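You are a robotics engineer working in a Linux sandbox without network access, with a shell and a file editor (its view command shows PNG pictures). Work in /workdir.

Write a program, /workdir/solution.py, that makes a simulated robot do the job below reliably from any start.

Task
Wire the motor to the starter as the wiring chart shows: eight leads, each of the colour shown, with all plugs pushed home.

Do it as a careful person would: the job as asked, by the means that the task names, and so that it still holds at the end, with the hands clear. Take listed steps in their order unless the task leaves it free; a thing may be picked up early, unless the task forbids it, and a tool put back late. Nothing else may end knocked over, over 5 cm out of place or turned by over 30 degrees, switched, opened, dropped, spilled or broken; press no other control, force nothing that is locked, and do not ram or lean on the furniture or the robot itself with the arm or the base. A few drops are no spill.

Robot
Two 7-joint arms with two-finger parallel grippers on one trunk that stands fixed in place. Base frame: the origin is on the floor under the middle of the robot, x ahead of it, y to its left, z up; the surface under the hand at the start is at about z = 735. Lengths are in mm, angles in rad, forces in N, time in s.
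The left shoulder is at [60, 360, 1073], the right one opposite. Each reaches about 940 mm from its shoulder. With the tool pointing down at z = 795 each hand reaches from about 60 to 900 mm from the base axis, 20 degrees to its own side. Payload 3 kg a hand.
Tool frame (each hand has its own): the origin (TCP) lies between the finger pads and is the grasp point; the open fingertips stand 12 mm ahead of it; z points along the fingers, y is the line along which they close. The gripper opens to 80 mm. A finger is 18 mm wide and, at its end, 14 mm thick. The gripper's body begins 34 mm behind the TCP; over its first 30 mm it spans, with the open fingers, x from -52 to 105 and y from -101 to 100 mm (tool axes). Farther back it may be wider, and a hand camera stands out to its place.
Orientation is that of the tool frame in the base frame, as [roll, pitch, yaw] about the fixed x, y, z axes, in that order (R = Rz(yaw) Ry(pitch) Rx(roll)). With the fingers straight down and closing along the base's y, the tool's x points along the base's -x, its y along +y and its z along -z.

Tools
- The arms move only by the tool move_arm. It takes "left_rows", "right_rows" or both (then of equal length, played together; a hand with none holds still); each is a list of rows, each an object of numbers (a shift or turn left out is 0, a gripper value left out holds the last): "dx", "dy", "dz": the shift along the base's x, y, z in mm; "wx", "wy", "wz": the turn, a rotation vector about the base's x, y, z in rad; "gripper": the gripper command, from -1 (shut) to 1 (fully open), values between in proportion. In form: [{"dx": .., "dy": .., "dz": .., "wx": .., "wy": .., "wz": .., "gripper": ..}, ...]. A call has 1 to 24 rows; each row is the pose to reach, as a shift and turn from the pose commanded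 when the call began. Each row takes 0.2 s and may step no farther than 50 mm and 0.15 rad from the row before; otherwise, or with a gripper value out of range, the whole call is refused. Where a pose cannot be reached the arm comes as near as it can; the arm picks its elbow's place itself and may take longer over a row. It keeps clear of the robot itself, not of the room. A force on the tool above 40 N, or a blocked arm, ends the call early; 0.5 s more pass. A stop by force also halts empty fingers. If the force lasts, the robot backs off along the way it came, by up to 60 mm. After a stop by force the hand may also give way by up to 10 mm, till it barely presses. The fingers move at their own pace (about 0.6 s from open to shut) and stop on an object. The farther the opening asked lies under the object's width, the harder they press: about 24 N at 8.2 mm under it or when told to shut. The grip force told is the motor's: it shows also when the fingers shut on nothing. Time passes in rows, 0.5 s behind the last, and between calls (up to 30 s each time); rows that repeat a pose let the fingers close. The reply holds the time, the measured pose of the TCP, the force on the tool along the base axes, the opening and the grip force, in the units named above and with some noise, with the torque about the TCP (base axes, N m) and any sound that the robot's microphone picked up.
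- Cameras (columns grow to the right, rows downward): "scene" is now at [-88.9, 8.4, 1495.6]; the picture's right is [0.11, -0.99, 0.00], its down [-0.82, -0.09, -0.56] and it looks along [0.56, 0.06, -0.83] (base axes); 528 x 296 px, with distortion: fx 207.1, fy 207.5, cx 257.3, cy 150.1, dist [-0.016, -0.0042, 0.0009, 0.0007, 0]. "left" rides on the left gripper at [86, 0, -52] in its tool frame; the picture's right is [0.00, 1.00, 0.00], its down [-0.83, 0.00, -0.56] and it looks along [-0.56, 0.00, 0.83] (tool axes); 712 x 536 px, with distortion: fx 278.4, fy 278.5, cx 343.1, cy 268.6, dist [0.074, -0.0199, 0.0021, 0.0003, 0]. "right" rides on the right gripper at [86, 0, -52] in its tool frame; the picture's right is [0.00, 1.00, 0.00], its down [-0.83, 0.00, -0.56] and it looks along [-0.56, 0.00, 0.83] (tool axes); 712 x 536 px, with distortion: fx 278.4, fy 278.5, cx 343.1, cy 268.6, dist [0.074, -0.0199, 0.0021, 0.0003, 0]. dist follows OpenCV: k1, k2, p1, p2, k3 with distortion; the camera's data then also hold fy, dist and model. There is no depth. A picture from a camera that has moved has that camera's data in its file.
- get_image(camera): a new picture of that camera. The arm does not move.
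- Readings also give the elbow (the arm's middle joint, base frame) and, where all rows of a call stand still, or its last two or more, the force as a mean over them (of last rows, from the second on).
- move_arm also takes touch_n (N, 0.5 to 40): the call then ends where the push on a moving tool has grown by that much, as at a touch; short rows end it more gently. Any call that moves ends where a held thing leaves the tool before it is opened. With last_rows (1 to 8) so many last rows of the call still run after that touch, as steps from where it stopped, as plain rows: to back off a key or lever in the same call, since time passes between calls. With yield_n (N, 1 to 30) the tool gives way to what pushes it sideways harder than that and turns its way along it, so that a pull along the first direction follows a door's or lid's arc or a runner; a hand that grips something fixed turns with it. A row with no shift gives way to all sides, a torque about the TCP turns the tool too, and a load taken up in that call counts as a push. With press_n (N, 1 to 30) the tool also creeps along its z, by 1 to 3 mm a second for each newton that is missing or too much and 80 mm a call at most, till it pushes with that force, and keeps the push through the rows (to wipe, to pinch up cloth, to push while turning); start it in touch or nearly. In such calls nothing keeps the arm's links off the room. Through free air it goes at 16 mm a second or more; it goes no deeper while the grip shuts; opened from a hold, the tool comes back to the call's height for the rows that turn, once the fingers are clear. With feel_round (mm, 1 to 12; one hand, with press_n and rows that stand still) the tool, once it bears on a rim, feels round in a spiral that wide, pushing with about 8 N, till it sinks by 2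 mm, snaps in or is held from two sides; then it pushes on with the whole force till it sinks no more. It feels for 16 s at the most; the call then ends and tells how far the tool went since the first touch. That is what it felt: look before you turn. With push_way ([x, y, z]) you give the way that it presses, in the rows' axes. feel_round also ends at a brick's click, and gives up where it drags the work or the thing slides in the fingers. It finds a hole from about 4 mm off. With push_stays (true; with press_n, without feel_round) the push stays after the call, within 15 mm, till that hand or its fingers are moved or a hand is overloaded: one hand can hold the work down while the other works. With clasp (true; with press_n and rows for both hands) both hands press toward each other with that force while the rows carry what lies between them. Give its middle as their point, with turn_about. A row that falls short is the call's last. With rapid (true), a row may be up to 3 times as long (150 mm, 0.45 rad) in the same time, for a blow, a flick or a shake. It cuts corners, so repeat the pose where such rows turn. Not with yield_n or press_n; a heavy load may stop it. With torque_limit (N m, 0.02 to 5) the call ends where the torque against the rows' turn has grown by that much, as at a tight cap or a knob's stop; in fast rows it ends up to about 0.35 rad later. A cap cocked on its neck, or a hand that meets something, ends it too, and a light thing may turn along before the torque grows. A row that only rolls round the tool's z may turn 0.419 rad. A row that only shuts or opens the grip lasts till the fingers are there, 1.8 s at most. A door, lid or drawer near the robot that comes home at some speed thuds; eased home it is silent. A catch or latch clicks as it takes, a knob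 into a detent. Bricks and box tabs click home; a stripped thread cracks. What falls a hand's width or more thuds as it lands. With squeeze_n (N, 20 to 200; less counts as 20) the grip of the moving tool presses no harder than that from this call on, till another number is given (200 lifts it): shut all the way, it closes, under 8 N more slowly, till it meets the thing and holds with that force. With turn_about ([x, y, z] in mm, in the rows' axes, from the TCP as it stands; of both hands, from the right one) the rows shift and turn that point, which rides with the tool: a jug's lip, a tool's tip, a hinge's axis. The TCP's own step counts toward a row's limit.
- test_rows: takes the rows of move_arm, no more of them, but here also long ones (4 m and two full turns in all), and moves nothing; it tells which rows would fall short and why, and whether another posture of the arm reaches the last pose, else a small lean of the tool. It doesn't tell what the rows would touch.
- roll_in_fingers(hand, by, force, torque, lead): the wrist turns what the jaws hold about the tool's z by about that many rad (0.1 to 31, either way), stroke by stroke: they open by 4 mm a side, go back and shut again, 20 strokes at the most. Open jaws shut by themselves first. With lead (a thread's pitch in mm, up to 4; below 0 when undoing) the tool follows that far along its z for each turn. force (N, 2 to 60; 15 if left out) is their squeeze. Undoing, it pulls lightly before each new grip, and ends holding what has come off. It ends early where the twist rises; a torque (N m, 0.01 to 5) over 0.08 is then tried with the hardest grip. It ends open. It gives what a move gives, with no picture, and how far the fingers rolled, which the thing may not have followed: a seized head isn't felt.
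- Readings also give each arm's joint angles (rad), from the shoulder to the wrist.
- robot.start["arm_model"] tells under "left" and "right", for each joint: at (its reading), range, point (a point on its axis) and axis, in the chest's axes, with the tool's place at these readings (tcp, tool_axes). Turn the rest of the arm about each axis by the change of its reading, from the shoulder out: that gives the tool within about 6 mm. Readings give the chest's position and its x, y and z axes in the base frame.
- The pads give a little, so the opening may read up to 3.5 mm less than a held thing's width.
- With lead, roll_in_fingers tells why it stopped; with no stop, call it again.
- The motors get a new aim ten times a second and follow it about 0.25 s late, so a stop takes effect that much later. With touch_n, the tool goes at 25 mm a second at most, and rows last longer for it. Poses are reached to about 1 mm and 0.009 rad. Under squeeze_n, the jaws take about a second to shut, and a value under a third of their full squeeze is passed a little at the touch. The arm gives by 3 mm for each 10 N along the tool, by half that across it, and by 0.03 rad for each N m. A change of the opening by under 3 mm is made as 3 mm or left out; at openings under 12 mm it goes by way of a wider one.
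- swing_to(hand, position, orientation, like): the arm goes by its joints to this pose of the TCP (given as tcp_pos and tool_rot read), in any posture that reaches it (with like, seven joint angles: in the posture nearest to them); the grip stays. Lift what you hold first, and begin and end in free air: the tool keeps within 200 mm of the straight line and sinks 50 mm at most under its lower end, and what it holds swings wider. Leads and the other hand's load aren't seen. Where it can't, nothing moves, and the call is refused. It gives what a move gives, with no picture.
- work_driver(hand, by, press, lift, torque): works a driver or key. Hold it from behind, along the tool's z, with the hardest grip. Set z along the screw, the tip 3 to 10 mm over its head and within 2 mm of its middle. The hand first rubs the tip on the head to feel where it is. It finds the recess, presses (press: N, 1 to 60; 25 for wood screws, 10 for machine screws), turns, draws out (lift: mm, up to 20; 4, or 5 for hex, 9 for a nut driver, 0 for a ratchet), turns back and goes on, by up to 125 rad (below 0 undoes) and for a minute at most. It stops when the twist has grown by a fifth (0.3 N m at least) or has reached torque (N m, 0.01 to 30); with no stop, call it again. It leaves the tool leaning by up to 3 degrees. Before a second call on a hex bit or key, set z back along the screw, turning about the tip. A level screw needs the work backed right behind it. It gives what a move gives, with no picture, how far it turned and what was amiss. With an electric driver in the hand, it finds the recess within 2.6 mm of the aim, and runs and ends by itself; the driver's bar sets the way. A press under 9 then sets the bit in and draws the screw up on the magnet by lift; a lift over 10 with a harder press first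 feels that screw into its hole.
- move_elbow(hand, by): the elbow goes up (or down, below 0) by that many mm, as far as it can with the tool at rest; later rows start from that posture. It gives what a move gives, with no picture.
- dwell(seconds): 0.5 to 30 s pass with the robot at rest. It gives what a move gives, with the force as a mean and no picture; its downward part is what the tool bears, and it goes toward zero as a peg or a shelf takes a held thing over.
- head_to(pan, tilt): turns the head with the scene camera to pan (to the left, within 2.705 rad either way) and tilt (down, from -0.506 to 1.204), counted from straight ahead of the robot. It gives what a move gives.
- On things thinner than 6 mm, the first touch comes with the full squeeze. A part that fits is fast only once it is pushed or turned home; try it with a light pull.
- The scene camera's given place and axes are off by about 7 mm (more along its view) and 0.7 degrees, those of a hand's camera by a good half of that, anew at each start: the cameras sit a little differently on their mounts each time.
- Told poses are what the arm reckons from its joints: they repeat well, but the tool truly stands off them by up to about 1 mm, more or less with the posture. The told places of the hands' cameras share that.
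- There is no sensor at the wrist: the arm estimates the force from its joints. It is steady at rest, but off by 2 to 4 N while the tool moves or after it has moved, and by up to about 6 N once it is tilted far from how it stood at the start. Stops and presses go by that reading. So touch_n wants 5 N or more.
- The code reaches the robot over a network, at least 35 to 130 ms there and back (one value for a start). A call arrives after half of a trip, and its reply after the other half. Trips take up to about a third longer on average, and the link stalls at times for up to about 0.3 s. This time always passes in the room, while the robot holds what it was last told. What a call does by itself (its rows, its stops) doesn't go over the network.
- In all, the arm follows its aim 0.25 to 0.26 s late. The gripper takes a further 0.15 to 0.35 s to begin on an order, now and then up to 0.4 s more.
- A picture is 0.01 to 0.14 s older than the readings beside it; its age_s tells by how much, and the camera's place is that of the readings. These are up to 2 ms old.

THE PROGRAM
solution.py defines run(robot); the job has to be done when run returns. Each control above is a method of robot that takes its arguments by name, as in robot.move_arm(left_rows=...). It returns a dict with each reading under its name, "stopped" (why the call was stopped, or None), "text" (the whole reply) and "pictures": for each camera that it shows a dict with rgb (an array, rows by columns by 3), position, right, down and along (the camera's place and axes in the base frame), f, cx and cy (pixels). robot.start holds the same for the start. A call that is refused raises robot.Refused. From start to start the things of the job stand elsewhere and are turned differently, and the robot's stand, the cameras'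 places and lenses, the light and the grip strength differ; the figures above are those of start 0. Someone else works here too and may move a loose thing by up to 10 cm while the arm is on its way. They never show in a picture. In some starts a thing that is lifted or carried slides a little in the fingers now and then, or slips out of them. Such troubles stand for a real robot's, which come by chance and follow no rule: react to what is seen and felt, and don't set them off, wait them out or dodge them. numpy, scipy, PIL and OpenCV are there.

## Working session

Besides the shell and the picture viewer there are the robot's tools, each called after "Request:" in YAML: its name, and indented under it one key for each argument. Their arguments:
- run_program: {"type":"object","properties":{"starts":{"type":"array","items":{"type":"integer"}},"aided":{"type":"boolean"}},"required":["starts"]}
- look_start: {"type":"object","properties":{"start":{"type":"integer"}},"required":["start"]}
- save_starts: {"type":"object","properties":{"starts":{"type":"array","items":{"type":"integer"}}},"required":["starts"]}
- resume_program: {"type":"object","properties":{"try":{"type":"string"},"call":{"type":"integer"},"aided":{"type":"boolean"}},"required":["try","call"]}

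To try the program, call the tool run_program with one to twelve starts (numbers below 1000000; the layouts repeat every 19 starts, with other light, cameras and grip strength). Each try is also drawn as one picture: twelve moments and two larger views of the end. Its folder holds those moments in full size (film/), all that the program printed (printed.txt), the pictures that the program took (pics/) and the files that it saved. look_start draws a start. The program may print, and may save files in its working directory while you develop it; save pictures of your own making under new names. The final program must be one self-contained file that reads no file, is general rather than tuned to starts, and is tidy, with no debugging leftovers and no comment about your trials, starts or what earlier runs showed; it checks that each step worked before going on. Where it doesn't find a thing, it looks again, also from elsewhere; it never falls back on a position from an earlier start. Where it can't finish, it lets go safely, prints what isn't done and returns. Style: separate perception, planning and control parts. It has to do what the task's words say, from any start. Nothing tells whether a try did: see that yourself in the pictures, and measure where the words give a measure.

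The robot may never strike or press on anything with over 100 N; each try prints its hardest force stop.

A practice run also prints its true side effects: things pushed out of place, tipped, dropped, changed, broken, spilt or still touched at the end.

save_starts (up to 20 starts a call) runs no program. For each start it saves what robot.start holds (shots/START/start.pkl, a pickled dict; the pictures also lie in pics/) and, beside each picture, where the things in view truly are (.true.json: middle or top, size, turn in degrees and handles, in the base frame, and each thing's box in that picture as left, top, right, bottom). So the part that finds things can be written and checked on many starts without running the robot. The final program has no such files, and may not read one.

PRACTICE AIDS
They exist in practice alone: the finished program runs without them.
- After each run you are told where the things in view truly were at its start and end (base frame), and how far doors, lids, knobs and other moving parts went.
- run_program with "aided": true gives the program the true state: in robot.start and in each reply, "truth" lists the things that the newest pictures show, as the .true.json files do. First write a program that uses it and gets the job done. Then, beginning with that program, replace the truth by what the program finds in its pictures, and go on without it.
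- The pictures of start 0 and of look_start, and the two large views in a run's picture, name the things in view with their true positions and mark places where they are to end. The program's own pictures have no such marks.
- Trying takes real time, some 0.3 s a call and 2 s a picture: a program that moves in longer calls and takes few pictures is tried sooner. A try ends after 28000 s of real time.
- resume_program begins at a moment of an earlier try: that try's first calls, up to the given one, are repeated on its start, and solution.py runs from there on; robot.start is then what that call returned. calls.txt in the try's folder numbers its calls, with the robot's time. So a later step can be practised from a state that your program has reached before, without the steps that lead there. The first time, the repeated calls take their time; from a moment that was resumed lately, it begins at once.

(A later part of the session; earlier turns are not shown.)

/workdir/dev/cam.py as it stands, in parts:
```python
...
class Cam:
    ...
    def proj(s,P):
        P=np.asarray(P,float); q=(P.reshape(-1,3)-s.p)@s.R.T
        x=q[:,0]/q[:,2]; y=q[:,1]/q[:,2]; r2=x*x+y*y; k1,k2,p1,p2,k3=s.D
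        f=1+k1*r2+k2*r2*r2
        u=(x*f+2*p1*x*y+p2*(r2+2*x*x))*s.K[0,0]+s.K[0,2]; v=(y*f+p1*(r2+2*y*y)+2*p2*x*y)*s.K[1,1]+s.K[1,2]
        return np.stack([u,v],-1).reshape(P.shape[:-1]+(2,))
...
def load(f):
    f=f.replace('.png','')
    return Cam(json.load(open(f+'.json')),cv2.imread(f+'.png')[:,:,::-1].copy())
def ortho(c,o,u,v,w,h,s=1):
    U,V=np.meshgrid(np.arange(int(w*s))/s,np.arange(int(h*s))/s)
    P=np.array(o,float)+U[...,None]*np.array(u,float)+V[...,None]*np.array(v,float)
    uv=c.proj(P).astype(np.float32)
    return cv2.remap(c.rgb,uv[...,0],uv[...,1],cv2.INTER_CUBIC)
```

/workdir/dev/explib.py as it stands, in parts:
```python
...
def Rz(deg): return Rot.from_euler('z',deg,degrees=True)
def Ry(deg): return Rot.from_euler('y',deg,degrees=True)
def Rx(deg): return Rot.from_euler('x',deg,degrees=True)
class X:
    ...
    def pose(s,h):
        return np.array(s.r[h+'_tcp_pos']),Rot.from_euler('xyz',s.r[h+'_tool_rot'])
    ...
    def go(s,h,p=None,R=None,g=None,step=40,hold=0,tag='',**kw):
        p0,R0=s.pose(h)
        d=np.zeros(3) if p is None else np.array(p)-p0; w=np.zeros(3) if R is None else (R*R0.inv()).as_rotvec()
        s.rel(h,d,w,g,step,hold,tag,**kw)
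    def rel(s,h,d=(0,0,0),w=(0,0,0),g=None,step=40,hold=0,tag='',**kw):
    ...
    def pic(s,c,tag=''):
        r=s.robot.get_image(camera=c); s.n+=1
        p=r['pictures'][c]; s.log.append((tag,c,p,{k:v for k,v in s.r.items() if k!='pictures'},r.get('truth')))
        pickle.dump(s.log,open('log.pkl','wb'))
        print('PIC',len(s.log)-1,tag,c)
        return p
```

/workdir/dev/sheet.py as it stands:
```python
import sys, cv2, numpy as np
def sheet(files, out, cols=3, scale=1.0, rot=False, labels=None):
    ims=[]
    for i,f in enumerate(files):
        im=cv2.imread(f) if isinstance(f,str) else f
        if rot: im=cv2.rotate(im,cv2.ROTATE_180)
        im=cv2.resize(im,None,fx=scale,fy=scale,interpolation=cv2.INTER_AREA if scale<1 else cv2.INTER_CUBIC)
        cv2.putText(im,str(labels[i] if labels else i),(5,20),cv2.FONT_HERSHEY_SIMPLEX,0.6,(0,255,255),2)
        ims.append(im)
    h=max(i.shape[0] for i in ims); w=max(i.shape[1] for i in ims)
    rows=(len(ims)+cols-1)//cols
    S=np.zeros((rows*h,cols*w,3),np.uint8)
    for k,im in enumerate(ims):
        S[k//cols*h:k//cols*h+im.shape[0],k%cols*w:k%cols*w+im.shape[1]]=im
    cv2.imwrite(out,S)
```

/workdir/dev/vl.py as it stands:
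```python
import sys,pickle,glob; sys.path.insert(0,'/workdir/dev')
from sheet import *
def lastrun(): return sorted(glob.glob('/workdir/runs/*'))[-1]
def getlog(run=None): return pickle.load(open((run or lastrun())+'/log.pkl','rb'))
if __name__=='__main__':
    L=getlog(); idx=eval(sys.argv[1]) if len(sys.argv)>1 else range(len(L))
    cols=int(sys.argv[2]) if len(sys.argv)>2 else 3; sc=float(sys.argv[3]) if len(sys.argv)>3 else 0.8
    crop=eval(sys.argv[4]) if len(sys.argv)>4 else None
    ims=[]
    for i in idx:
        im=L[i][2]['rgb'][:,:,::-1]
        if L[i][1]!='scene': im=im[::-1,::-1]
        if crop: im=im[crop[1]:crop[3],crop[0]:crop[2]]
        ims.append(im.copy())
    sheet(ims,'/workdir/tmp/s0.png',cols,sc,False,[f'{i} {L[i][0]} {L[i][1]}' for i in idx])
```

View /workdir/tmp/s0.png

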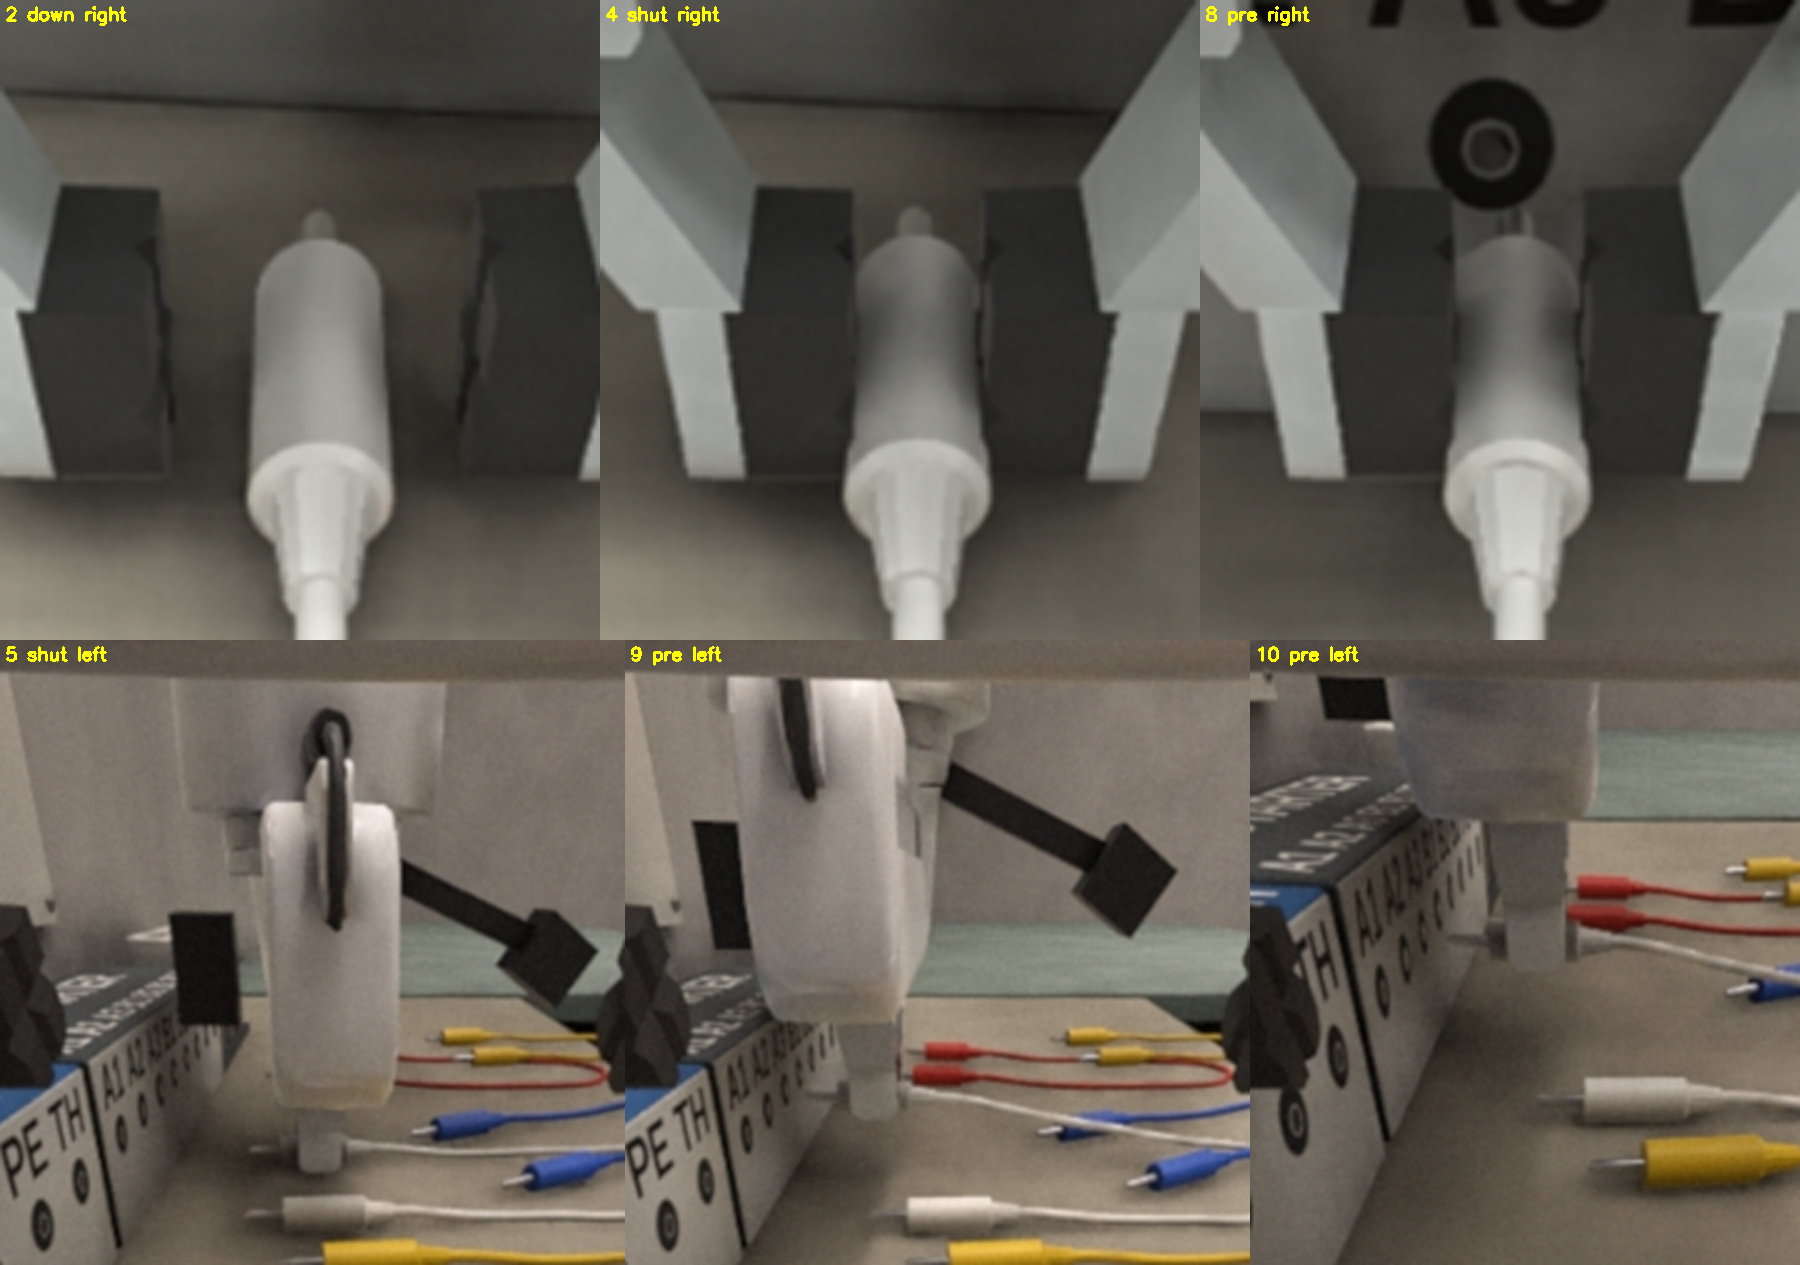

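```bash
cd /workdir; cat > tmp/e.py <<'E'
def run(robot):
    x=X(robot)
    x.go('left',[436,512,1003],D)
    for h,yc in (('right',10),('left',260)):
        for p,R in [([450,yc,950],D),([480,yc,860],Rz(25)*D),([480,yc,860],Rz(-25)*D),([480,yc+60,820],D),([480,yc-60,820],D),([470,yc,850],Ry(-25)*D),([490,yc,850],Ry(12)*D),([490,yc,860],Rx(20)*D),([490,yc,860],Rx(-20)*D),([520,yc,800],D)]:
            x.go(h,p,R,hold=1); x.pic(h,'cal')
        x.go(h,[400,yc-350 if h=='right' else 500,1000],D)
E
cat dev/explib.py tmp/e.py > solution.py
```

```text
(no output)
```

Request:
run_program:
  starts: [0]

```text
start 0: the program ran to its end; ended at 47 s after 43 calls; force stops 0; side effects: none; picture: runs/005_start0/film.png
truly, at the start (base frame, mm): red patch lead middle [355.0, 338.0, 739.0]; red plug middle [467.0, 382.0, 741.0], turned 94.0 degrees; red plug middle [471.0, 310.0, 741.0], turned 94.0 degrees; yellow patch lead middle [289.0, -204.0, 733.0]; yellow plug middle [395.0, -148.0, 741.0], turned 100.0 degrees; yellow plug middle [407.0, -219.0, 741.0], turned 100.0 degrees; blue patch lead middle [392.0, 290.0, 738.0]; blue plug middle [498.0, 344.0, 741.0], turned 99.0 degrees; blue plug middle [510.0, 273.0, 741.0], turned 99.0 degrees; yellow patch lead middle [374.0, 180.0, 738.0]; yellow plug middle [484.0, 227.0, 741.0], turned 96.0 degrees; yellow plug middle [491.0, 156.0, 741.0], turned 96.0 degrees; blue patch lead middle [323.0, -6.0, 737.0]; blue plug middle [410.0, 78.0, 741.0], turned 116.0 degrees; blue plug middle [440.0, 12.0, 741.0], turned 116.0 degrees; red patch lead middle [401.0, -122.0, 738.0]
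truly, at the end (base frame, mm): red patch lead middle [355.0, 338.0, 739.0]; red plug middle [467.0, 382.0, 741.0], turned 94.0 degrees; red plug middle [471.0, 310.0, 741.0], turned 94.0 degrees; yellow patch lead middle [289.0, -204.0, 733.0]; yellow plug middle [395.0, -148.0, 741.0], turned 100.0 degrees; yellow plug middle [407.0, -219.0, 741.0], turned 100.0 degrees; blue patch lead middle [392.0, 290.0, 738.0]; blue plug middle [498.0, 344.0, 741.0], turned 99.0 degrees; blue plug middle [510.0, 273.0, 741.0], turned 99.0 degrees; yellow patch lead middle [374.0, 180.0, 738.0]; yellow plug middle [484.0, 227.0, 741.0], turned 96.0 degrees; yellow plug middle [491.0, 156.0, 741.0], turned 96.0 degrees; blue patch lead middle [323.0, -6.0, 737.0]; blue plug middle [440.0, 12.0, 741.0], turned 116.0 degrees; red patch lead middle [401.0, -122.0, 738.0]; red plug middle [517.0, -92.0, 741.0], turned 87.0 degrees
 1.3 left [436.3, 512.0, 1003.3] [3.141, 0.0, -3.141] F [0.0, 0.1, 0.0] gap 80.0 0.0 None []
 3.0 right [449.7, 9.6, 949.9] [3.141, 0.0, -3.141] F [1.7, 0.5, -0.5] gap 80.0 0.0 None []
PIC 0 cal right
 4.7 right [480.8, 10.0, 860.2] [3.14, -0.002, -2.705] F [-0.3, 0.9, -1.5] gap 80.0 0.1 None []
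PIC 1 cal right
 7.3 right [479.7, 10.4, 860.0] [-3.14, 0.0, 2.704] F [1.1, 0.4, -1.7] gap 80.0 0.0 None []
PIC 2 cal right
 9.2 right [479.9, 70.3, 819.7] [-3.138, 0.0, 3.138] F [-0.1, 0.7, -2.5] gap 80.0 0.1 None []
PIC 3 cal right
 11.0 right [479.5, -50.3, 820.2] [3.14, 0.003, -3.136] F [0.7, 0.8, -2.0] gap 80.0 0.2 None []
PIC 4 cal right
 12.7 right [470.5, 10.0, 849.8] [3.138, 0.431, 3.138] F [-1.4, 0.3, -2.4] gap 80.0 0.1 None []
PIC 5 cal right
 14.9 right [490.2, 10.0, 849.7] [3.139, -0.206, -3.135] F [0.2, 0.0, -2.1] gap 80.0 0.1 None []
PIC 6 cal right
 16.6 right [489.9, 10.0, 860.3] [2.791, -0.002, 3.138] F [1.5, -0.1, -1.0] gap 80.0 0.0 None []
PIC 7 cal right
 18.8 right [489.8, 9.9, 860.0] [-2.789, 0.0, -3.138] F [-0.4, 1.0, -2.6] gap 80.0 0.0 None []
PIC 8 cal right
 20.4 right [520.4, 9.7, 800.0] [-3.14, -0.002, 3.14] F [-0.4, 0.1, -0.5] gap 80.0 0.1 None []
PIC 9 cal right
 23.3 right [399.1, -339.2, 1000.1] [3.138, 0.0, -3.141] F [1.3, 1.0, -2.5] gap 80.0 0.0 None []
 25.6 left [449.4, 259.5, 950.1] [3.141, 0.0, -3.14] F [1.4, 1.2, 1.0] gap 80.0 0.0 None []
PIC 10 cal left
 27.5 left [480.4, 259.8, 859.8] [-3.14, -0.003, -2.712] F [1.0, 0.4, 0.4] gap 80.0 0.0 None []
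PIC 11 cal left
 30.0 left [480.1, 260.0, 859.6] [-3.138, 0.004, 2.711] F [0.4, -0.6, 0.8] gap 80.0 0.1 None []
PIC 12 cal left
 31.8 left [480.1, 320.5, 820.1] [3.136, 0.0, 3.14] F [0.1, 0.8, 0.5] gap 80.0 0.0 None []
PIC 13 cal left
 33.6 left [479.6, 199.9, 820.3] [-3.14, 0.0, 3.14] F [0.8, 1.6, -1.2] gap 80.0 0.2 None []
PIC 14 cal left
 36.0 left [470.3, 260.4, 850.3] [3.141, 0.433, 3.14] F [1.4, 1.3, -0.3] gap 80.0 0.1 None []
PIC 15 cal left
 38.5 left [489.7, 259.4, 849.9] [3.142, -0.206, -3.14] F [1.2, 0.1, 0.3] gap 80.0 0.0 None []
PIC 16 cal left
 40.4 left [491.0, 259.8, 860.2] [2.792, 0.005, 3.14] F [0.7, 0.6, 0.1] gap 80.0 0.1 None []
PIC 17 cal left
 42.6 left [489.7, 260.6, 859.8] [-2.792, -0.005, 3.138] F [0.2, -0.6, -0.7] gap 80.0 0.0 None []
PIC 18 cal left
 44.2 left [519.2, 260.2, 800.2] [3.14, 0.002, -3.14] F [0.7, -0.7, -0.5] gap 80.0 0.1 None []
PIC 19 cal left
 46.8 left [400.4, 499.5, 999.1] [-3.136, 0.002, 3.14] F [1.2, -0.1, 0.1] gap 80.0 0.2 None []
```

```bash
cd /workdir; cat > dev/cal0.py <<'E'
import sys,pickle; sys.path.insert(0,'/workdir/dev')
from cam import *
from scipy.spatial.transform import Rotation as Rot
from scipy.optimize import least_squares
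OFF=np.array([232-30*i for i in range(8)]+[-22-30*i for i in range(8)],float)
def sockets(b,pitch=30,gap=44):
    x,y,z,a=b
    off=np.array([gap/2+pitch*(7-i) for i in range(8)]+[-gap/2-pitch*i for i in range(8)])
    return np.array([x,y,z])+off[:,None]*np.array([-np.sin(a),np.cos(a),0])
def corrected(d,c):
    k=Cam(d,d['rgb']); k.p=k.p+c[:3]@k.R; k.R=Rot.from_rotvec(c[3:6]).as_matrix().T@k.R; return k
S=5
yy,xx=np.mgrid[-45:46,-45:46]/S; rr=np.hypot(xx,yy)
T=np.clip((rr-6.5)*2+0.5,0,1).astype(np.float32); M=((rr>3.8)&(rr<8.8)).astype(np.float32)
def measure(k,P,a,rad=8):
    u=np.array([np.sin(a),-np.cos(a),0]); v=np.array([0,0,-1.]); w=9+rad
    uv=k.proj(P)
    if ((P-k.p)@k.R[2])<20 or not(15<uv[0]<697 and 15<uv[1]<500): return None
    im=cv2.cvtColor(ortho(k,P-w*u-w*v,u,v,2*w+.2,2*w+.2,S),cv2.COLOR_RGB2GRAY).astype(np.float32)
    r=cv2.matchTemplate(im,T,cv2.TM_CCOEFF_NORMED,mask=M); r=np.nan_to_num(r,posinf=0,neginf=0)
    _,m,_,(i,j)=cv2.minMaxLoc(r)
    if m<0.9 or i in(0,r.shape[1]-1) or j in(0,r.shape[0]-1): return None
    di=0.5*(r[j,i-1]-r[j,i+1])/(r[j,i-1]-2*r[j,i]+r[j,i+1]); dj=0.5*(r[j-1,i]-r[j+1,i])/(r[j-1,i]-2*r[j,i]+r[j+1,i])
    return k.proj(P+((i+di)/S-rad)*u+((j+dj)/S-rad)*v),m
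def calib(pics,b0,free=False):
    c=np.zeros(6); b=np.array(b0,float); g=np.array([30,44.,0])
    for it,rad in enumerate((9,4,3)):
        obs=[]
        for n,d in enumerate(pics):
            k=corrected(d,c)
            for i,P in enumerate(sockets(b)):
                m=measure(k,P,b[3],rad)
                if m: obs.append((n,i,m[0]))
        def f(p):
            g=p[10:] if free else (30,44,0)
            Ps=sockets(p[6:10],g[0],g[1]); ks=[corrected(d,p[:6]) for d in pics]
            for k in ks: k.K[0,0]*=1+g[2]; k.K[1,1]*=1+g[2]
            return np.concatenate([ks[n].proj(Ps[i])-uv for n,i,uv in obs])
        s=least_squares(f,np.r_[c,b,g] if free else np.r_[c,b],loss='soft_l1',f_scale=0.5)
        c=s.x[:6]; b=s.x[6:10]
    print(len(obs),'rms',np.sqrt(np.mean(s.fun**2)).round(2),'c',c[:3].round(2),np.degrees(c[3:]).round(2),'b',b.round(4),s.x[10:].round(4))
    r=s.fun.reshape(-1,2); ns=np.array([o[0] for o in obs])
    for n in range(len(pics)): print('  ',n,(ns==n).sum(),r[ns==n].mean(0).round(2),r[ns==n].std(0).round(2))
    return c,b
if __name__=='__main__':
    L=pickle.load(open('/workdir/runs/005_start0/log.pkl','rb'))
    for h in('right','left'):
        pics=[l[2] for l in L if l[1]==h]
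        calib(pics,[572,138,768,0],True); calib(pics,[572,138,768,0])
E
python3 dev/cal0.py
```

```text
94 rms 0.16 c [ 2.36  1.69 -1.5 ] [-0.57  0.02 -0.11] b [ 5.732938e+02  1.404661e+02  7.693399e+02 -1.200000e-03] [ 3.00456e+01  4.39775e+01 -1.00000e-03]
   0 16 [-0.08  0.05] [0.05 0.03]
   1 10 [-0.06  0.07] [0.06 0.06]
   2 9 [-0.19  0.01] [0.05 0.03]
   3 8 [-0.01 -0.41] [0.19 0.04]
   4 6 [ 0.02 -0.02] [0.09 0.03]
   5 12 [-0.08 -0.02] [0.07 0.09]
   6 7 [0.16 0.29] [0.08 0.07]
   7 13 [ 0.15 -0.04] [0.17 0.08]
   8 7 [0.1  0.02] [0.09 0.06]
   9 6 [0.11 0.06] [0.14 0.08]
94 rms 0.17 c [ 2.37  1.78 -1.56] [-0.57  0.03 -0.11] b [ 5.732183e+02  1.403321e+02  7.694204e+02 -1.200000e-03] []
   0 16 [-0.1   0.03] [0.07 0.03]
   1 10 [-0.06  0.09] [0.06 0.05]
   2 9 [-0.19 -0.  ] [0.06 0.03]
   3 8 [-0.13 -0.37] [0.19 0.04]
   4 6 [0.15 0.02] [0.1  0.03]
   5 12 [-0.08 -0.02] [0.06 0.08]
   6 7 [0.18 0.29] [0.09 0.07]
   7 13 [ 0.16 -0.05] [0.19 0.09]
   8 7 [0.1  0.01] [0.11 0.08]
   9 6 [0.14 0.07] [0.17 0.09]
98 rms 0.16 c [-1.07  0.05 -2.36] [ 0.12 -0.49 -0.17] b [5.719624e+02 1.406774e+02 7.691311e+02 9.000000e-04] [ 3.00609e+01  4.38879e+01 -2.00000e-03]
   0 16 [ 0.08 -0.03] [0.09 0.04]
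   1 10 [-0.19 -0.06] [0.24 0.1 ]
   2 10 [0.08 0.03] [0.07 0.08]
   3 6 [ 0.06 -0.05] [0.09 0.06]
   4 9 [ 0.1 -0. ] [0.1  0.04]
   5 12 [-0.11  0.24] [0.18 0.04]
   6 8 [-0.    0.13] [0.11 0.05]
   7 8 [-0.07 -0.18] [0.12 0.08]
   8 13 [-0.   0.1] [0.09 0.07]
   9 6 [ 0.05 -0.32] [0.1  0.08]
98 rms 0.17 c [-1.03  0.09 -2.55] [ 0.12 -0.51 -0.17] b [5.718749e+02 1.408203e+02 7.691878e+02 1.000000e-03] []
   0 16 [ 0.1  -0.06] [0.08 0.04]
   1 10 [-0.17 -0.07] [0.23 0.11]
   2 10 [0.09 0.05] [0.1  0.06]
   3 6 [-0.09 -0.02] [0.08 0.05]
   4 9 [0.25 0.05] [0.11 0.04]
   5 12 [-0.12  0.23] [0.19 0.04]
   6 8 [-0.01  0.13] [0.07 0.06]
   7 8 [-0.08 -0.2 ] [0.12 0.1 ]
   8 13 [-0.01  0.09] [0.11 0.05]
   9 6 [ 0.   -0.34] [0.12 0.07]
```

```bash
cd /workdir; cat > tmp/e.py <<'E'
def run(robot):
    x=X(robot); h='right'
    a=np.radians(5); ax=np.array([np.cos(a),np.sin(a),0]); c=np.array([512,47,741.])-ax*3
    x.go(h,c+[0,0,60],Rz(5)*D,g=-0.35,hold=2)
    x.go(h,c+[0,0,7.7],Rz(5)*D,step=15,hold=1)
    x.go(h,c+[0,0,7.7],Rz(5)*D,hold=1)
    z0=x.pose(h)[0][2]-741
    x.pic(h,'down')
    x.rel(h,g=-1,hold=1,tag='shut')
    x.rel(h,[0,0,60],step=20)
    S=np.array([573.2,-91.7,769.4+z0])
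    x.go(h,S-[36,0,-30],D,step=25)
    x.go(h,S-[36,0,0],D,step=25,hold=1)
    x.go(h,S-[36,0,0],D,hold=1,tag='pre'); x.pic(h,'pre')
    for i in range(14):
        x.rel(h,[2,0,0],hold=2,tag='in%d'%i)
        if i in (2,5,9,13): x.pic(h,'in%d'%i)
        if x.r[h+'_ft_force'][0]<-28: break
    x.pic(h,'home')
    for i in range(14):
        x.rel(h,[-2,0,0],hold=2,tag='out%d'%i)
    x.pic(h,'out'); x.pic('scene')
E
cat dev/explib.py tmp/e.py > solution.py
```

```text
(no output)
```

Request:
run_program:
  starts: [0]
  aided: true

```text
start 0: the program ran to its end; ended at 47 s after 45 calls; force stops 0; side effects: sd white lead7 b is still touched; picture: runs/006_start0/film.png
truly, at the start (base frame, mm): red patch lead middle [355.0, 338.0, 739.0]; red plug middle [467.0, 382.0, 741.0], turned 94.0 degrees; red plug middle [471.0, 310.0, 741.0], turned 94.0 degrees; yellow patch lead middle [289.0, -204.0, 733.0]; yellow plug middle [395.0, -148.0, 741.0], turned 100.0 degrees; yellow plug middle [407.0, -219.0, 741.0], turned 100.0 degrees; blue patch lead middle [392.0, 290.0, 738.0]; blue plug middle [498.0, 344.0, 741.0], turned 99.0 degrees; blue plug middle [510.0, 273.0, 741.0], turned 99.0 degrees; yellow patch lead middle [374.0, 180.0, 738.0]; yellow plug middle [484.0, 227.0, 741.0], turned 96.0 degrees; yellow plug middle [491.0, 156.0, 741.0], turned 96.0 degrees; blue patch lead middle [323.0, -6.0, 737.0]; blue plug middle [410.0, 78.0, 741.0], turned 116.0 degrees; blue plug middle [440.0, 12.0, 741.0], turned 116.0 degrees; red patch lead middle [401.0, -122.0, 738.0]
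truly, at the end (base frame, mm): red patch lead middle [355.0, 338.0, 739.0]; red plug middle [467.0, 382.0, 741.0], turned 94.0 degrees; red plug middle [471.0, 310.0, 741.0], turned 94.0 degrees; yellow patch lead middle [289.0, -204.0, 733.0]; yellow plug middle [395.0, -148.0, 741.0], turned 100.0 degrees; yellow plug middle [407.0, -219.0, 741.0], turned 100.0 degrees; blue patch lead middle [392.0, 290.0, 738.0]; blue plug middle [498.0, 344.0, 741.0], turned 99.0 degrees; blue plug middle [510.0, 273.0, 741.0], turned 99.0 degrees; yellow patch lead middle [374.0, 180.0, 738.0]; yellow plug middle [484.0, 227.0, 741.0], turned 96.0 degrees; yellow plug middle [491.0, 156.0, 741.0], turned 96.0 degrees; blue patch lead middle [326.0, -10.0, 737.0]; blue plug middle [420.0, 57.0, 741.0], turned 112.0 degrees; red patch lead middle [401.0, -122.0, 738.0]; red plug middle [517.0, -92.0, 741.0], turned 87.0 degrees
, -1.5] gap 10.7 24.2 None []
in5 19.5 right [548.7, -91.9, 776.7] [3.14, 0.0, 3.138] F [-1.9, -2.5, -2.5] gap 10.7 24.1 None []
PIC 3 in5 right
in6 20.9 right [549.2, -92.0, 776.7] [3.14, -0.002, 3.138] F [-3.8, -1.7, -1.9] gap 10.7 24.1 None []
in7 22.1 right [550.5, -91.7, 776.9] [3.14, -0.002, 3.138] F [-8.3, -2.6, 0.2] gap 10.7 23.9 None []
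in8 23.3 right [551.0, -91.8, 776.9] [3.141, -0.003, 3.138] F [-11.4, -2.5, 0.0] gap 10.7 24.3 None []
in9 24.6 right [552.0, -91.8, 776.7] [3.141, -0.005, 3.138] F [-14.4, -3.4, 1.6] gap 10.7 23.7 None []
PIC 4 in9 right
in10 25.9 right [555.8, -91.9, 776.8] [3.142, -0.002, 3.138] F [-10.2, -5.0, -0.6] gap 10.7 24.1 None ['heard: snap']
in11 27.1 right [555.8, -91.9, 776.8] [3.142, -0.003, 3.14] F [-14.9, -5.9, 1.2] gap 10.7 24.0 None []
in12 28.4 right [555.9, -91.9, 776.7] [-3.14, -0.005, 3.14] F [-20.0, -6.9, 3.0] gap 10.7 23.6 None []
in13 29.6 right [556.3, -91.9, 776.5] [-3.14, -0.01, -3.142] F [-23.7, -5.5, 3.1] gap 10.7 24.3 None []
PIC 5 in13 right
PIC 6 home right
out0 31.1 right [556.3, -91.9, 776.4] [-3.14, -0.009, 3.14] F [-19.4, -6.3, 2.3] gap 10.7 23.6 None []
out1 32.3 right [556.3, -91.9, 776.4] [3.142, -0.007, 3.14] F [-14.1, -5.1, 0.4] gap 10.7 24.0 None []
out2 33.6 right [556.3, -91.9, 776.3] [3.14, -0.003, 3.14] F [-8.9, -3.9, -1.4] gap 10.7 24.4 None []
out3 34.8 right [556.2, -92.0, 776.3] [3.14, -0.002, 3.14] F [-3.8, -2.8, -3.3] gap 10.7 24.2 None []
out4 36.0 right [556.2, -91.9, 776.3] [3.138, 0.002, 3.136] F [1.6, -3.3, -5.0] gap 10.7 23.7 None []
out5 37.2 right [556.0, -91.7, 776.2] [3.138, 0.003, 3.136] F [7.0, -2.0, -6.7] gap 10.7 23.8 None []
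out6 38.4 right [553.7, -91.9, 776.2] [3.138, 0.003, 3.138] F [7.4, -0.7, -6.2] gap 10.7 24.8 None []
out7 39.7 right [549.6, -91.9, 776.3] [3.138, 0.002, 3.136] F [1.4, -1.8, -4.7] gap 10.7 24.1 None []
out8 40.9 right [548.3, -91.8, 776.3] [3.138, 0.0, 3.136] F [3.5, -1.1, -5.6] gap 10.7 23.8 None []
out9 42.1 right [544.8, -91.8, 776.2] [3.14, 0.0, 3.136] F [0.7, -2.3, -3.3] gap 10.7 24.0 None ['heard: pop']
out10 43.3 right [543.6, -91.7, 776.9] [3.138, 0.003, 3.138] F [0.3, -0.2, -0.3] gap 10.7 24.2 None []
out11 44.7 right [541.6, -91.8, 776.7] [3.138, 0.003, 3.138] F [0.7, 1.5, -1.2] gap 10.7 24.1 None []
out12 46.0 right [539.6, -91.2, 776.7] [3.138, 0.003, 3.138] F [-0.2, 1.5, -0.1] gap 10.7 23.9 None []
out13 47.2 right [537.5, -91.6, 776.9] [3.138, 0.003, 3.138] F [1.7, 1.4, -2.7] gap 10.7 24.2 None []
PIC 7 out right
PIC 8  scene
```

```bash
cd /workdir; grep -v PIC $(ls -d runs/* | tail -1)/printed.txt | head -12| cut -c1-200; python3 dev/vl.py "range(len(L)-1)" 4 2.5 "(280,50,460,230)"
```

```text
 2.4 right [509.5, 46.2, 800.6] [-3.142, -0.002, -3.056] F [0.9, -0.2, 0.4] gap 26.4 0.1 None []
 4.0 right [508.6, 47.1, 748.8] [-3.142, -0.002, -3.056] F [0.9, 0.0, -1.5] gap 26.4 0.1 None []
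 5.1 right [508.6, 47.0, 748.9] [-3.142, -0.002, -3.056] F [0.9, -0.1, -1.5] gap 26.4 0.1 None []
shut 6.6 right [508.7, 46.9, 748.8] [-3.142, 0.007, -3.056] F [0.7, 0.7, -0.8] gap 10.7 23.9 None []
 7.9 right [508.7, 46.3, 808.2] [-3.142, 0.007, -3.056] F [-0.4, -0.7, -1.4] gap 10.7 23.8 None []
 9.7 right [537.8, -91.0, 808.2] [-3.14, -0.003, -3.138] F [-0.1, -0.9, -1.4] gap 10.7 23.7 None []
 10.9 right [537.0, -92.4, 777.2] [-3.138, -0.001, -3.138] F [0.2, 0.8, -1.2] gap 10.7 24.8 None []
pre 11.9 right [537.2, -91.5, 777.5] [3.138, 0.004, 3.138] F [-1.2, 1.8, -1.2] gap 10.7 24.1 None []
in0 13.3 right [539.1, -91.5, 777.1] [3.138, 0.004, 3.138] F [-0.5, 1.5, -2.9] gap 10.7 23.8 None []
in1 14.5 right [541.1, -91.2, 777.0] [3.138, 0.004, 3.138] F [-0.2, 0.6, -2.0] gap 10.7 23.6 None []
in2 15.7 right [543.2, -91.3, 777.0] [3.138, 0.002, 3.138] F [0.3, -1.9, -1.0] gap 10.7 24.1 None []
in3 17.1 right [544.4, -91.8, 776.6] [3.14, 0.002, 3.136] F [-2.0, -3.9, -1.0] gap 10.7 23.5 None []
```

View /workdir/tmp/s0.png

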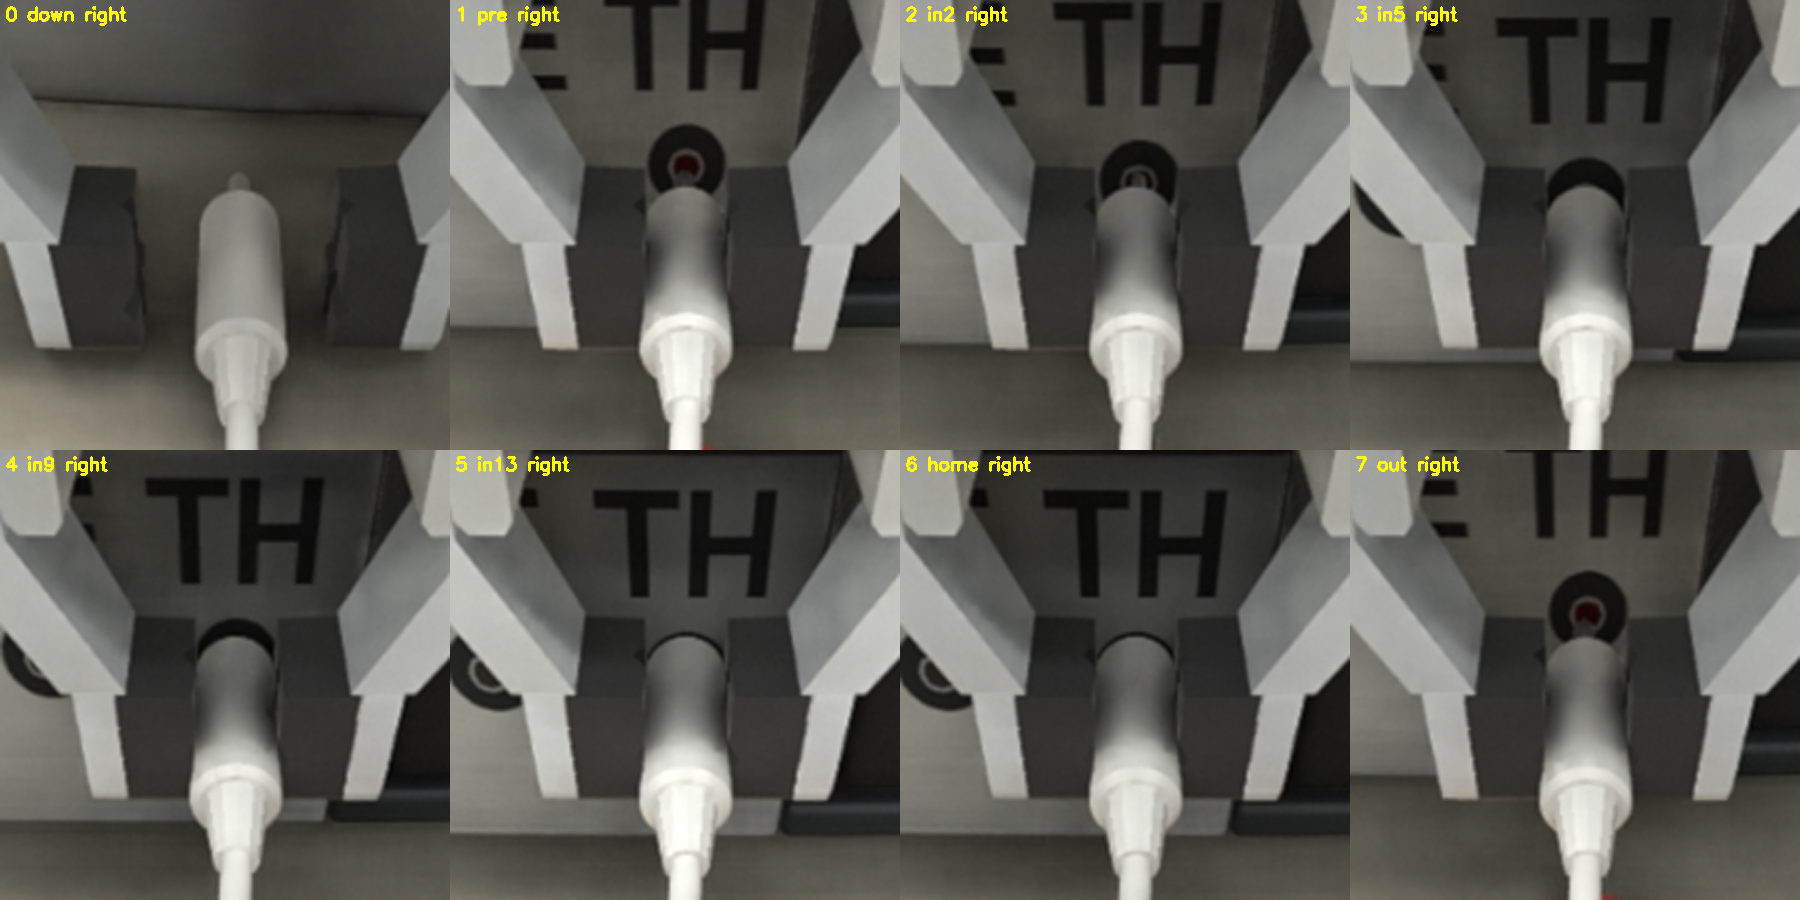

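```bash
cd /workdir; cat > tmp/e.py <<'E'
def run(robot):
    x=X(robot); h='right'
    a=np.radians(5); ax=np.array([np.cos(a),np.sin(a),0]); c=np.array([512,47,741.])-ax*3
    x.go(h,c+[0,0,60],Rz(5)*D,g=-0.35,hold=2)
    x.go(h,c+[0,0,7.7],Rz(5)*D,step=15,hold=1)
    z0=x.pose(h)[0][2]-741
    x.rel(h,g=-1,hold=1,tag='shut')
    x.rel(h,[0,0,60],step=20)
    S=np.array([573.2,-91.7,769.4+z0])
    x.go(h,S-[36,0,-30],D,step=25)
    for dy,dz,yaw,pit in [(1,0,0,0),(-2,0,0,0),(0,2,0,0),(0,-2,0,0),(3,0,0,0),(0,3,0,0),(0,-3,0,0),(0,0,5,0),(0,0,0,-5),(0,0,0,0)]:
        R=Rz(yaw)*Ry(pit)
        P=S+[0,dy,dz]-[6,0,z0]-R.apply([30,0,-z0])
        x.go(h,P,R*D,step=25,hold=1)
        x.go(h,P,R*D,hold=1,tag='pre %s'%((dy,dz,yaw,pit),)); 
        print('   err',x.pose(h)[0]-P)
        x.rel(h,[36,0,0],step=2.5,touch_n=24,tag='PUSH'); x.pic(h,'in %s'%((dy,dz,yaw,pit),))
        x.rel(h,[-28,0,0],step=4,tag='pull')
    x.pic(h,'out')
E
cat dev/explib.py tmp/e.py > solution.py
```

```text
(no output)
```

Request:
run_program:
  starts: [0]
  aided: true

```text
start 0: the program ran to its end; ended at 88 s after 56 calls; force stops 0; side effects: sd white lead7 b is still touched; picture: runs/007_start0/film.png
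truly, at the start (base frame, mm): red patch lead middle [355.0, 338.0, 739.0]; red plug middle [467.0, 382.0, 741.0], turned 94.0 degrees; red plug middle [471.0, 310.0, 741.0], turned 94.0 degrees; yellow patch lead middle [289.0, -204.0, 733.0]; yellow plug middle [395.0, -148.0, 741.0], turned 100.0 degrees; yellow plug middle [407.0, -219.0, 741.0], turned 100.0 degrees; blue patch lead middle [392.0, 290.0, 738.0]; blue plug middle [498.0, 344.0, 741.0], turned 99.0 degrees; blue plug middle [510.0, 273.0, 741.0], turned 99.0 degrees; yellow patch lead middle [374.0, 180.0, 738.0]; yellow plug middle [484.0, 227.0, 741.0], turned 96.0 degrees; yellow plug middle [491.0, 156.0, 741.0], turned 96.0 degrees; blue patch lead middle [323.0, -6.0, 737.0]; blue plug middle [410.0, 78.0, 741.0], turned 116.0 degrees; blue plug middle [440.0, 12.0, 741.0], turned 116.0 degrees; red patch lead middle [401.0, -122.0, 738.0]
truly, at the end (base frame, mm): red patch lead middle [355.0, 338.0, 739.0]; red plug middle [467.0, 382.0, 741.0], turned 94.0 degrees; red plug middle [471.0, 310.0, 741.0], turned 94.0 degrees; yellow patch lead middle [289.0, -204.0, 733.0]; yellow plug middle [395.0, -148.0, 741.0], turned 100.0 degrees; yellow plug middle [407.0, -219.0, 741.0], turned 100.0 degrees; blue patch lead middle [392.0, 290.0, 738.0]; blue plug middle [498.0, 344.0, 741.0], turned 99.0 degrees; blue plug middle [510.0, 273.0, 741.0], turned 99.0 degrees; yellow patch lead middle [374.0, 180.0, 738.0]; yellow plug middle [484.0, 227.0, 741.0], turned 96.0 degrees; yellow plug middle [491.0, 156.0, 741.0], turned 96.0 degrees; blue patch lead middle [327.0, -11.0, 737.0]; red patch lead middle [405.0, -124.0, 738.0]; red plug middle [525.0, -102.0, 741.0], turned 87.0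 degrees; red plug middle [513.0, -164.0, 741.0], turned 87.0 degrees
91.4, 774.0] [-3.14, 0.0, -3.138] F [0.0, -1.9, -1.0] gap 10.7 24.2 None []
 64.6 right [537.3, -94.4, 776.4] [-3.14, 0.0, -3.061] F [-0.5, 0.3, -0.3] gap 10.7 24.1 None []
pre (0, 0, 5, 0) 65.6 right [537.5, -94.8, 777.6] [-3.14, 0.0, -3.053] F [0.7, -0.1, -2.8] gap 10.7 24.1 None []
   err [ 0.18584094 -0.48532772  0.7       ]
PUSH 69.3 right [561.8, -94.9, 777.1] [3.138, 0.0, -3.054] F [-1.8, 1.3, 0.6] gap 10.7 23.9 stopped in row 15 (right hand): the force on the tool changed by as much as was asked; the commanded pose now lies on the row's line, as far along as the tool got ["stopped in row 15 (right hand): the force on the tool changed by as much as was asked; the commanded pose now lies on the row's line, as far along as the tool got"]
PIC 7 in (0, 0, 5, 0) right
pull 71.4 right [534.2, -94.3, 777.2] [3.138, 0.0, -3.052] F [1.5, -1.9, -1.1] gap 10.7 23.9 None []
 72.6 right [536.2, -91.7, 774.0] [-3.14, 0.084, -3.138] F [0.6, 0.8, -1.1] gap 10.7 24.0 None []
pre (0, 0, 0, -5) 73.7 right [537.5, -91.7, 775.2] [-3.14, 0.084, -3.138] F [1.5, 0.8, -0.6] gap 10.7 24.2 None []
   err [0.83950901 0.         0.94321205]
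PUSH 77.6 right [562.9, -91.5, 773.4] [-3.136, 0.079, -3.138] F [-2.7, -0.3, -1.5] gap 10.7 23.8 stopped in row 15 (right hand): the force on the tool changed by as much as was asked; the commanded pose now lies on the row's line, as far along as the tool got ["stopped in row 15 (right hand): the force on the tool changed by as much as was asked; the commanded pose now lies on the row's line, as far along as the tool got"]
PIC 8 in (0, 0, 0, -5) right
pull 79.8 right [535.8, -92.1, 774.4] [-3.136, 0.087, -3.138] F [1.6, 1.2, -1.6] gap 10.7 24.0 None []
 80.8 right [537.1, -92.3, 776.8] [3.133, 0.0, 3.138] F [0.0, -1.3, -0.6] gap 10.7 24.2 None []
pre (0, 0, 0, 0) 81.8 right [536.9, -91.0, 776.6] [-3.14, 0.0, 3.138] F [1.1, 0.3, -0.4] gap 10.7 24.1 None []
   err [-0.3  0.7 -0.3]
PUSH 85.6 right [562.7, -91.4, 777.1] [-3.142, -0.002, -3.134] F [-1.3, 0.0, -0.6] gap 10.7 24.4 stopped in row 15 (right hand): the force on the tool changed by as much as was asked; the commanded pose now lies on the row's line, as far along as the tool got ["stopped in row 15 (right hand): the force on the tool changed by as much as was asked; the commanded pose now lies on the row's line, as far along as the tool got"]
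PIC 9 in (0, 0, 0, 0) right
pull 87.7 right [535.6, -91.0, 777.2] [-3.134, 0.0, 3.14] F [-0.9, -1.1, -0.3] gap 10.7 24.5 None []
PIC 10 out right
```

```bash
cd /workdir; grep -E "err|PUSH|^pre|pull" $(ls -d runs/* | tail -1)/printed.txt | sed -e 's/stopped in row \([0-9]*\) (right hand): the force on the tool changed by as much as was asked; the commanded pose now lies on the row.s line, as far along as the tool got/T\1/g' | cut -c1-200; python3 dev/vl.py "range(len(L))" 6 2 "(290,60,450,230)"
```

```text
pre (1, 0, 0, 0) 10.9 right [537.4, -90.9, 776.9] [-3.136, -0.005, 3.14] F [1.0, 0.6, -1.2] gap 10.7 24.8 None []
   err [ 0.2 -0.2  0. ]
PUSH 14.1 right [556.0, -91.7, 776.4] [-3.131, -0.01, 3.138] F [-2.1, -3.3, -2.0] gap 10.7 24.1 T13 ['heard: snap', "T13"]
pull 16.2 right [528.3, -90.8, 777.3] [-3.14, -0.004, 3.138] F [-1.0, -1.7, -1.0] gap 10.7 23.8 None ['heard: pop']
pre (-2, 0, 0, 0) 18.3 right [537.4, -93.2, 776.8] [-3.142, 0.007, 3.138] F [0.2, -0.9, -1.4] gap 10.7 24.3 None []
   err [ 0.2  0.5 -0.1]
PUSH 21.6 right [557.4, -92.1, 775.8] [-3.138, -0.002, -3.14] F [2.9, 2.3, -1.8] gap 10.7 24.0 T13 ['heard: snap', "T13"]
pull 23.7 right [528.8, -92.8, 777.4] [3.141, 0.005, 3.14] F [1.0, 0.5, -3.5] gap 10.7 23.8 None ['heard: pop']
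pre (0, 2, 0, 0) 25.8 right [537.0, -91.2, 778.4] [3.142, 0.005, 3.14] F [-0.1, -0.5, -1.2] gap 10.7 24.2 None []
   err [-0.2  0.5 -0.5]
PUSH 29.6 right [562.2, -91.8, 776.5] [-3.133, -0.009, -3.135] F [0.8, 0.5, -2.9] gap 11.0 23.9 T15 ['heard: snap', "T15"]
pull 31.8 right [534.7, -91.4, 779.2] [3.141, 0.0, 3.14] F [0.4, 0.8, -0.4] gap 10.7 23.4 None ['heard: pop']
pre (0, -2, 0, 0) 33.9 right [537.2, -92.1, 774.3] [-3.136, 0.0, -3.138] F [0.3, 0.6, -0.7] gap 10.7 24.6 None []
   err [ 0.  -0.4 -0.6]
PUSH 37.6 right [561.7, -90.8, 770.1] [-3.133, -0.016, -3.136] F [-1.3, -1.4, -0.1] gap 10.7 24.4 T15 ["T15"]
pull 39.7 right [533.9, -90.7, 770.2] [-3.133, -0.016, -3.136] F [1.6, 0.4, -1.5] gap 10.7 23.4 None []
pre (3, 0, 0, 0) 41.8 right [537.6, -88.0, 776.5] [3.14, 0.0, 3.138] F [0.4, 1.6, -1.5] gap 10.7 23.8 None []
   err [ 0.4  0.7 -0.4]
PUSH 45.5 right [562.0, -87.8, 775.7] [-3.142, -0.005, -3.14] F [-1.8, 1.3, -0.4] gap 10.7 23.8 T15 ["T15"]
pull 47.7 right [534.7, -88.4, 776.7] [-3.141, -0.004, 3.136] F [0.2, -0.1, -1.3] gap 10.7 23.9 None []
pre (0, 3, 0, 0) 49.8 right [537.2, -92.2, 780.0] [-3.142, -0.003, -3.14] F [0.3, -0.9, -1.7] gap 10.7 23.3 None []
   err [ 0.  -0.5  0.1]
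PUSH 53.5 right [562.6, -92.3, 779.1] [-3.14, -0.009, -3.136] F [-4.7, -0.9, -0.6] gap 10.7 24.0 T15 ["T15"]
pull 55.7 right [535.3, -92.0, 778.9] [3.141, -0.007, -3.136] F [2.0, 0.5, -0.6] gap 10.7 24.2 None []
pre (0, -3, 0, 0) 57.7 right [537.1, -91.6, 773.8] [-3.142, 0.002, 3.138] F [0.8, -1.0, -1.3] gap 10.7 23.3 None []
   err [-0.1  0.1 -0.1]
PUSH 61.4 right [562.2, -92.0, 773.7] [3.141, 0.0, -3.138] F [-2.7, 0.9, -1.2] gap 10.7 24.0 T15 ["T15"]
pull 63.6 right [534.9, -91.4, 774.0] [-3.14, 0.0, -3.138] F [0.0, -1.9, -1.0] gap 10.7 24.2 None []
pre (0, 0, 5, 0) 65.6 right [537.5, -94.8, 777.6] [-3.14, 0.0, -3.053] F [0.7, -0.1, -2.8] gap 10.7 24.1 None []
   err [ 0.18584094 -0.48532772  0.7       ]
PUSH 69.3 right [561.8, -94.9, 777.1] [3.138, 0.0, -3.054] F [-1.8, 1.3, 0.6] gap 10.7 23.9 T15 ["T15"]
pull 71.4 right [534.2, -94.3, 777.2] [3.138, 0.0, -3.052] F [1.5, -1.9, -1.1] gap 10.7 23.9 None []
pre (0, 0, 0, -5) 73.7 right [537.5, -91.7, 775.2] [-3.14, 0.084, -3.138] F [1.5, 0.8, -0.6] gap 10.7 24.2 None []
   err [0.83950901 0.         0.94321205]
PUSH 77.6 right [562.9, -91.5, 773.4] [-3.136, 0.079, -3.138] F [-2.7, -0.3, -1.5] gap 10.7 23.8 T15 ["T15"]
pull 79.8 right [535.8, -92.1, 774.4] [-3.136, 0.087, -3.138] F [1.6, 1.2, -1.6] gap 10.7 24.0 None []
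pre (0, 0, 0, 0) 81.8 right [536.9, -91.0, 776.6] [-3.14, 0.0, 3.138] F [1.1, 0.3, -0.4] gap 10.7 24.1 None []
   err [-0.3  0.7 -0.3]
PUSH 85.6 right [562.7, -91.4, 777.1] [-3.142, -0.002, -3.134] F [-1.3, 0.0, -0.6] gap 10.7 24.4 T15 ["T15"]
pull 87.7 right [535.6, -91.0, 777.2] [-3.134, 0.0, 3.14] F [-0.9, -1.1, -0.3] gap 10.7 24.5 None []
```

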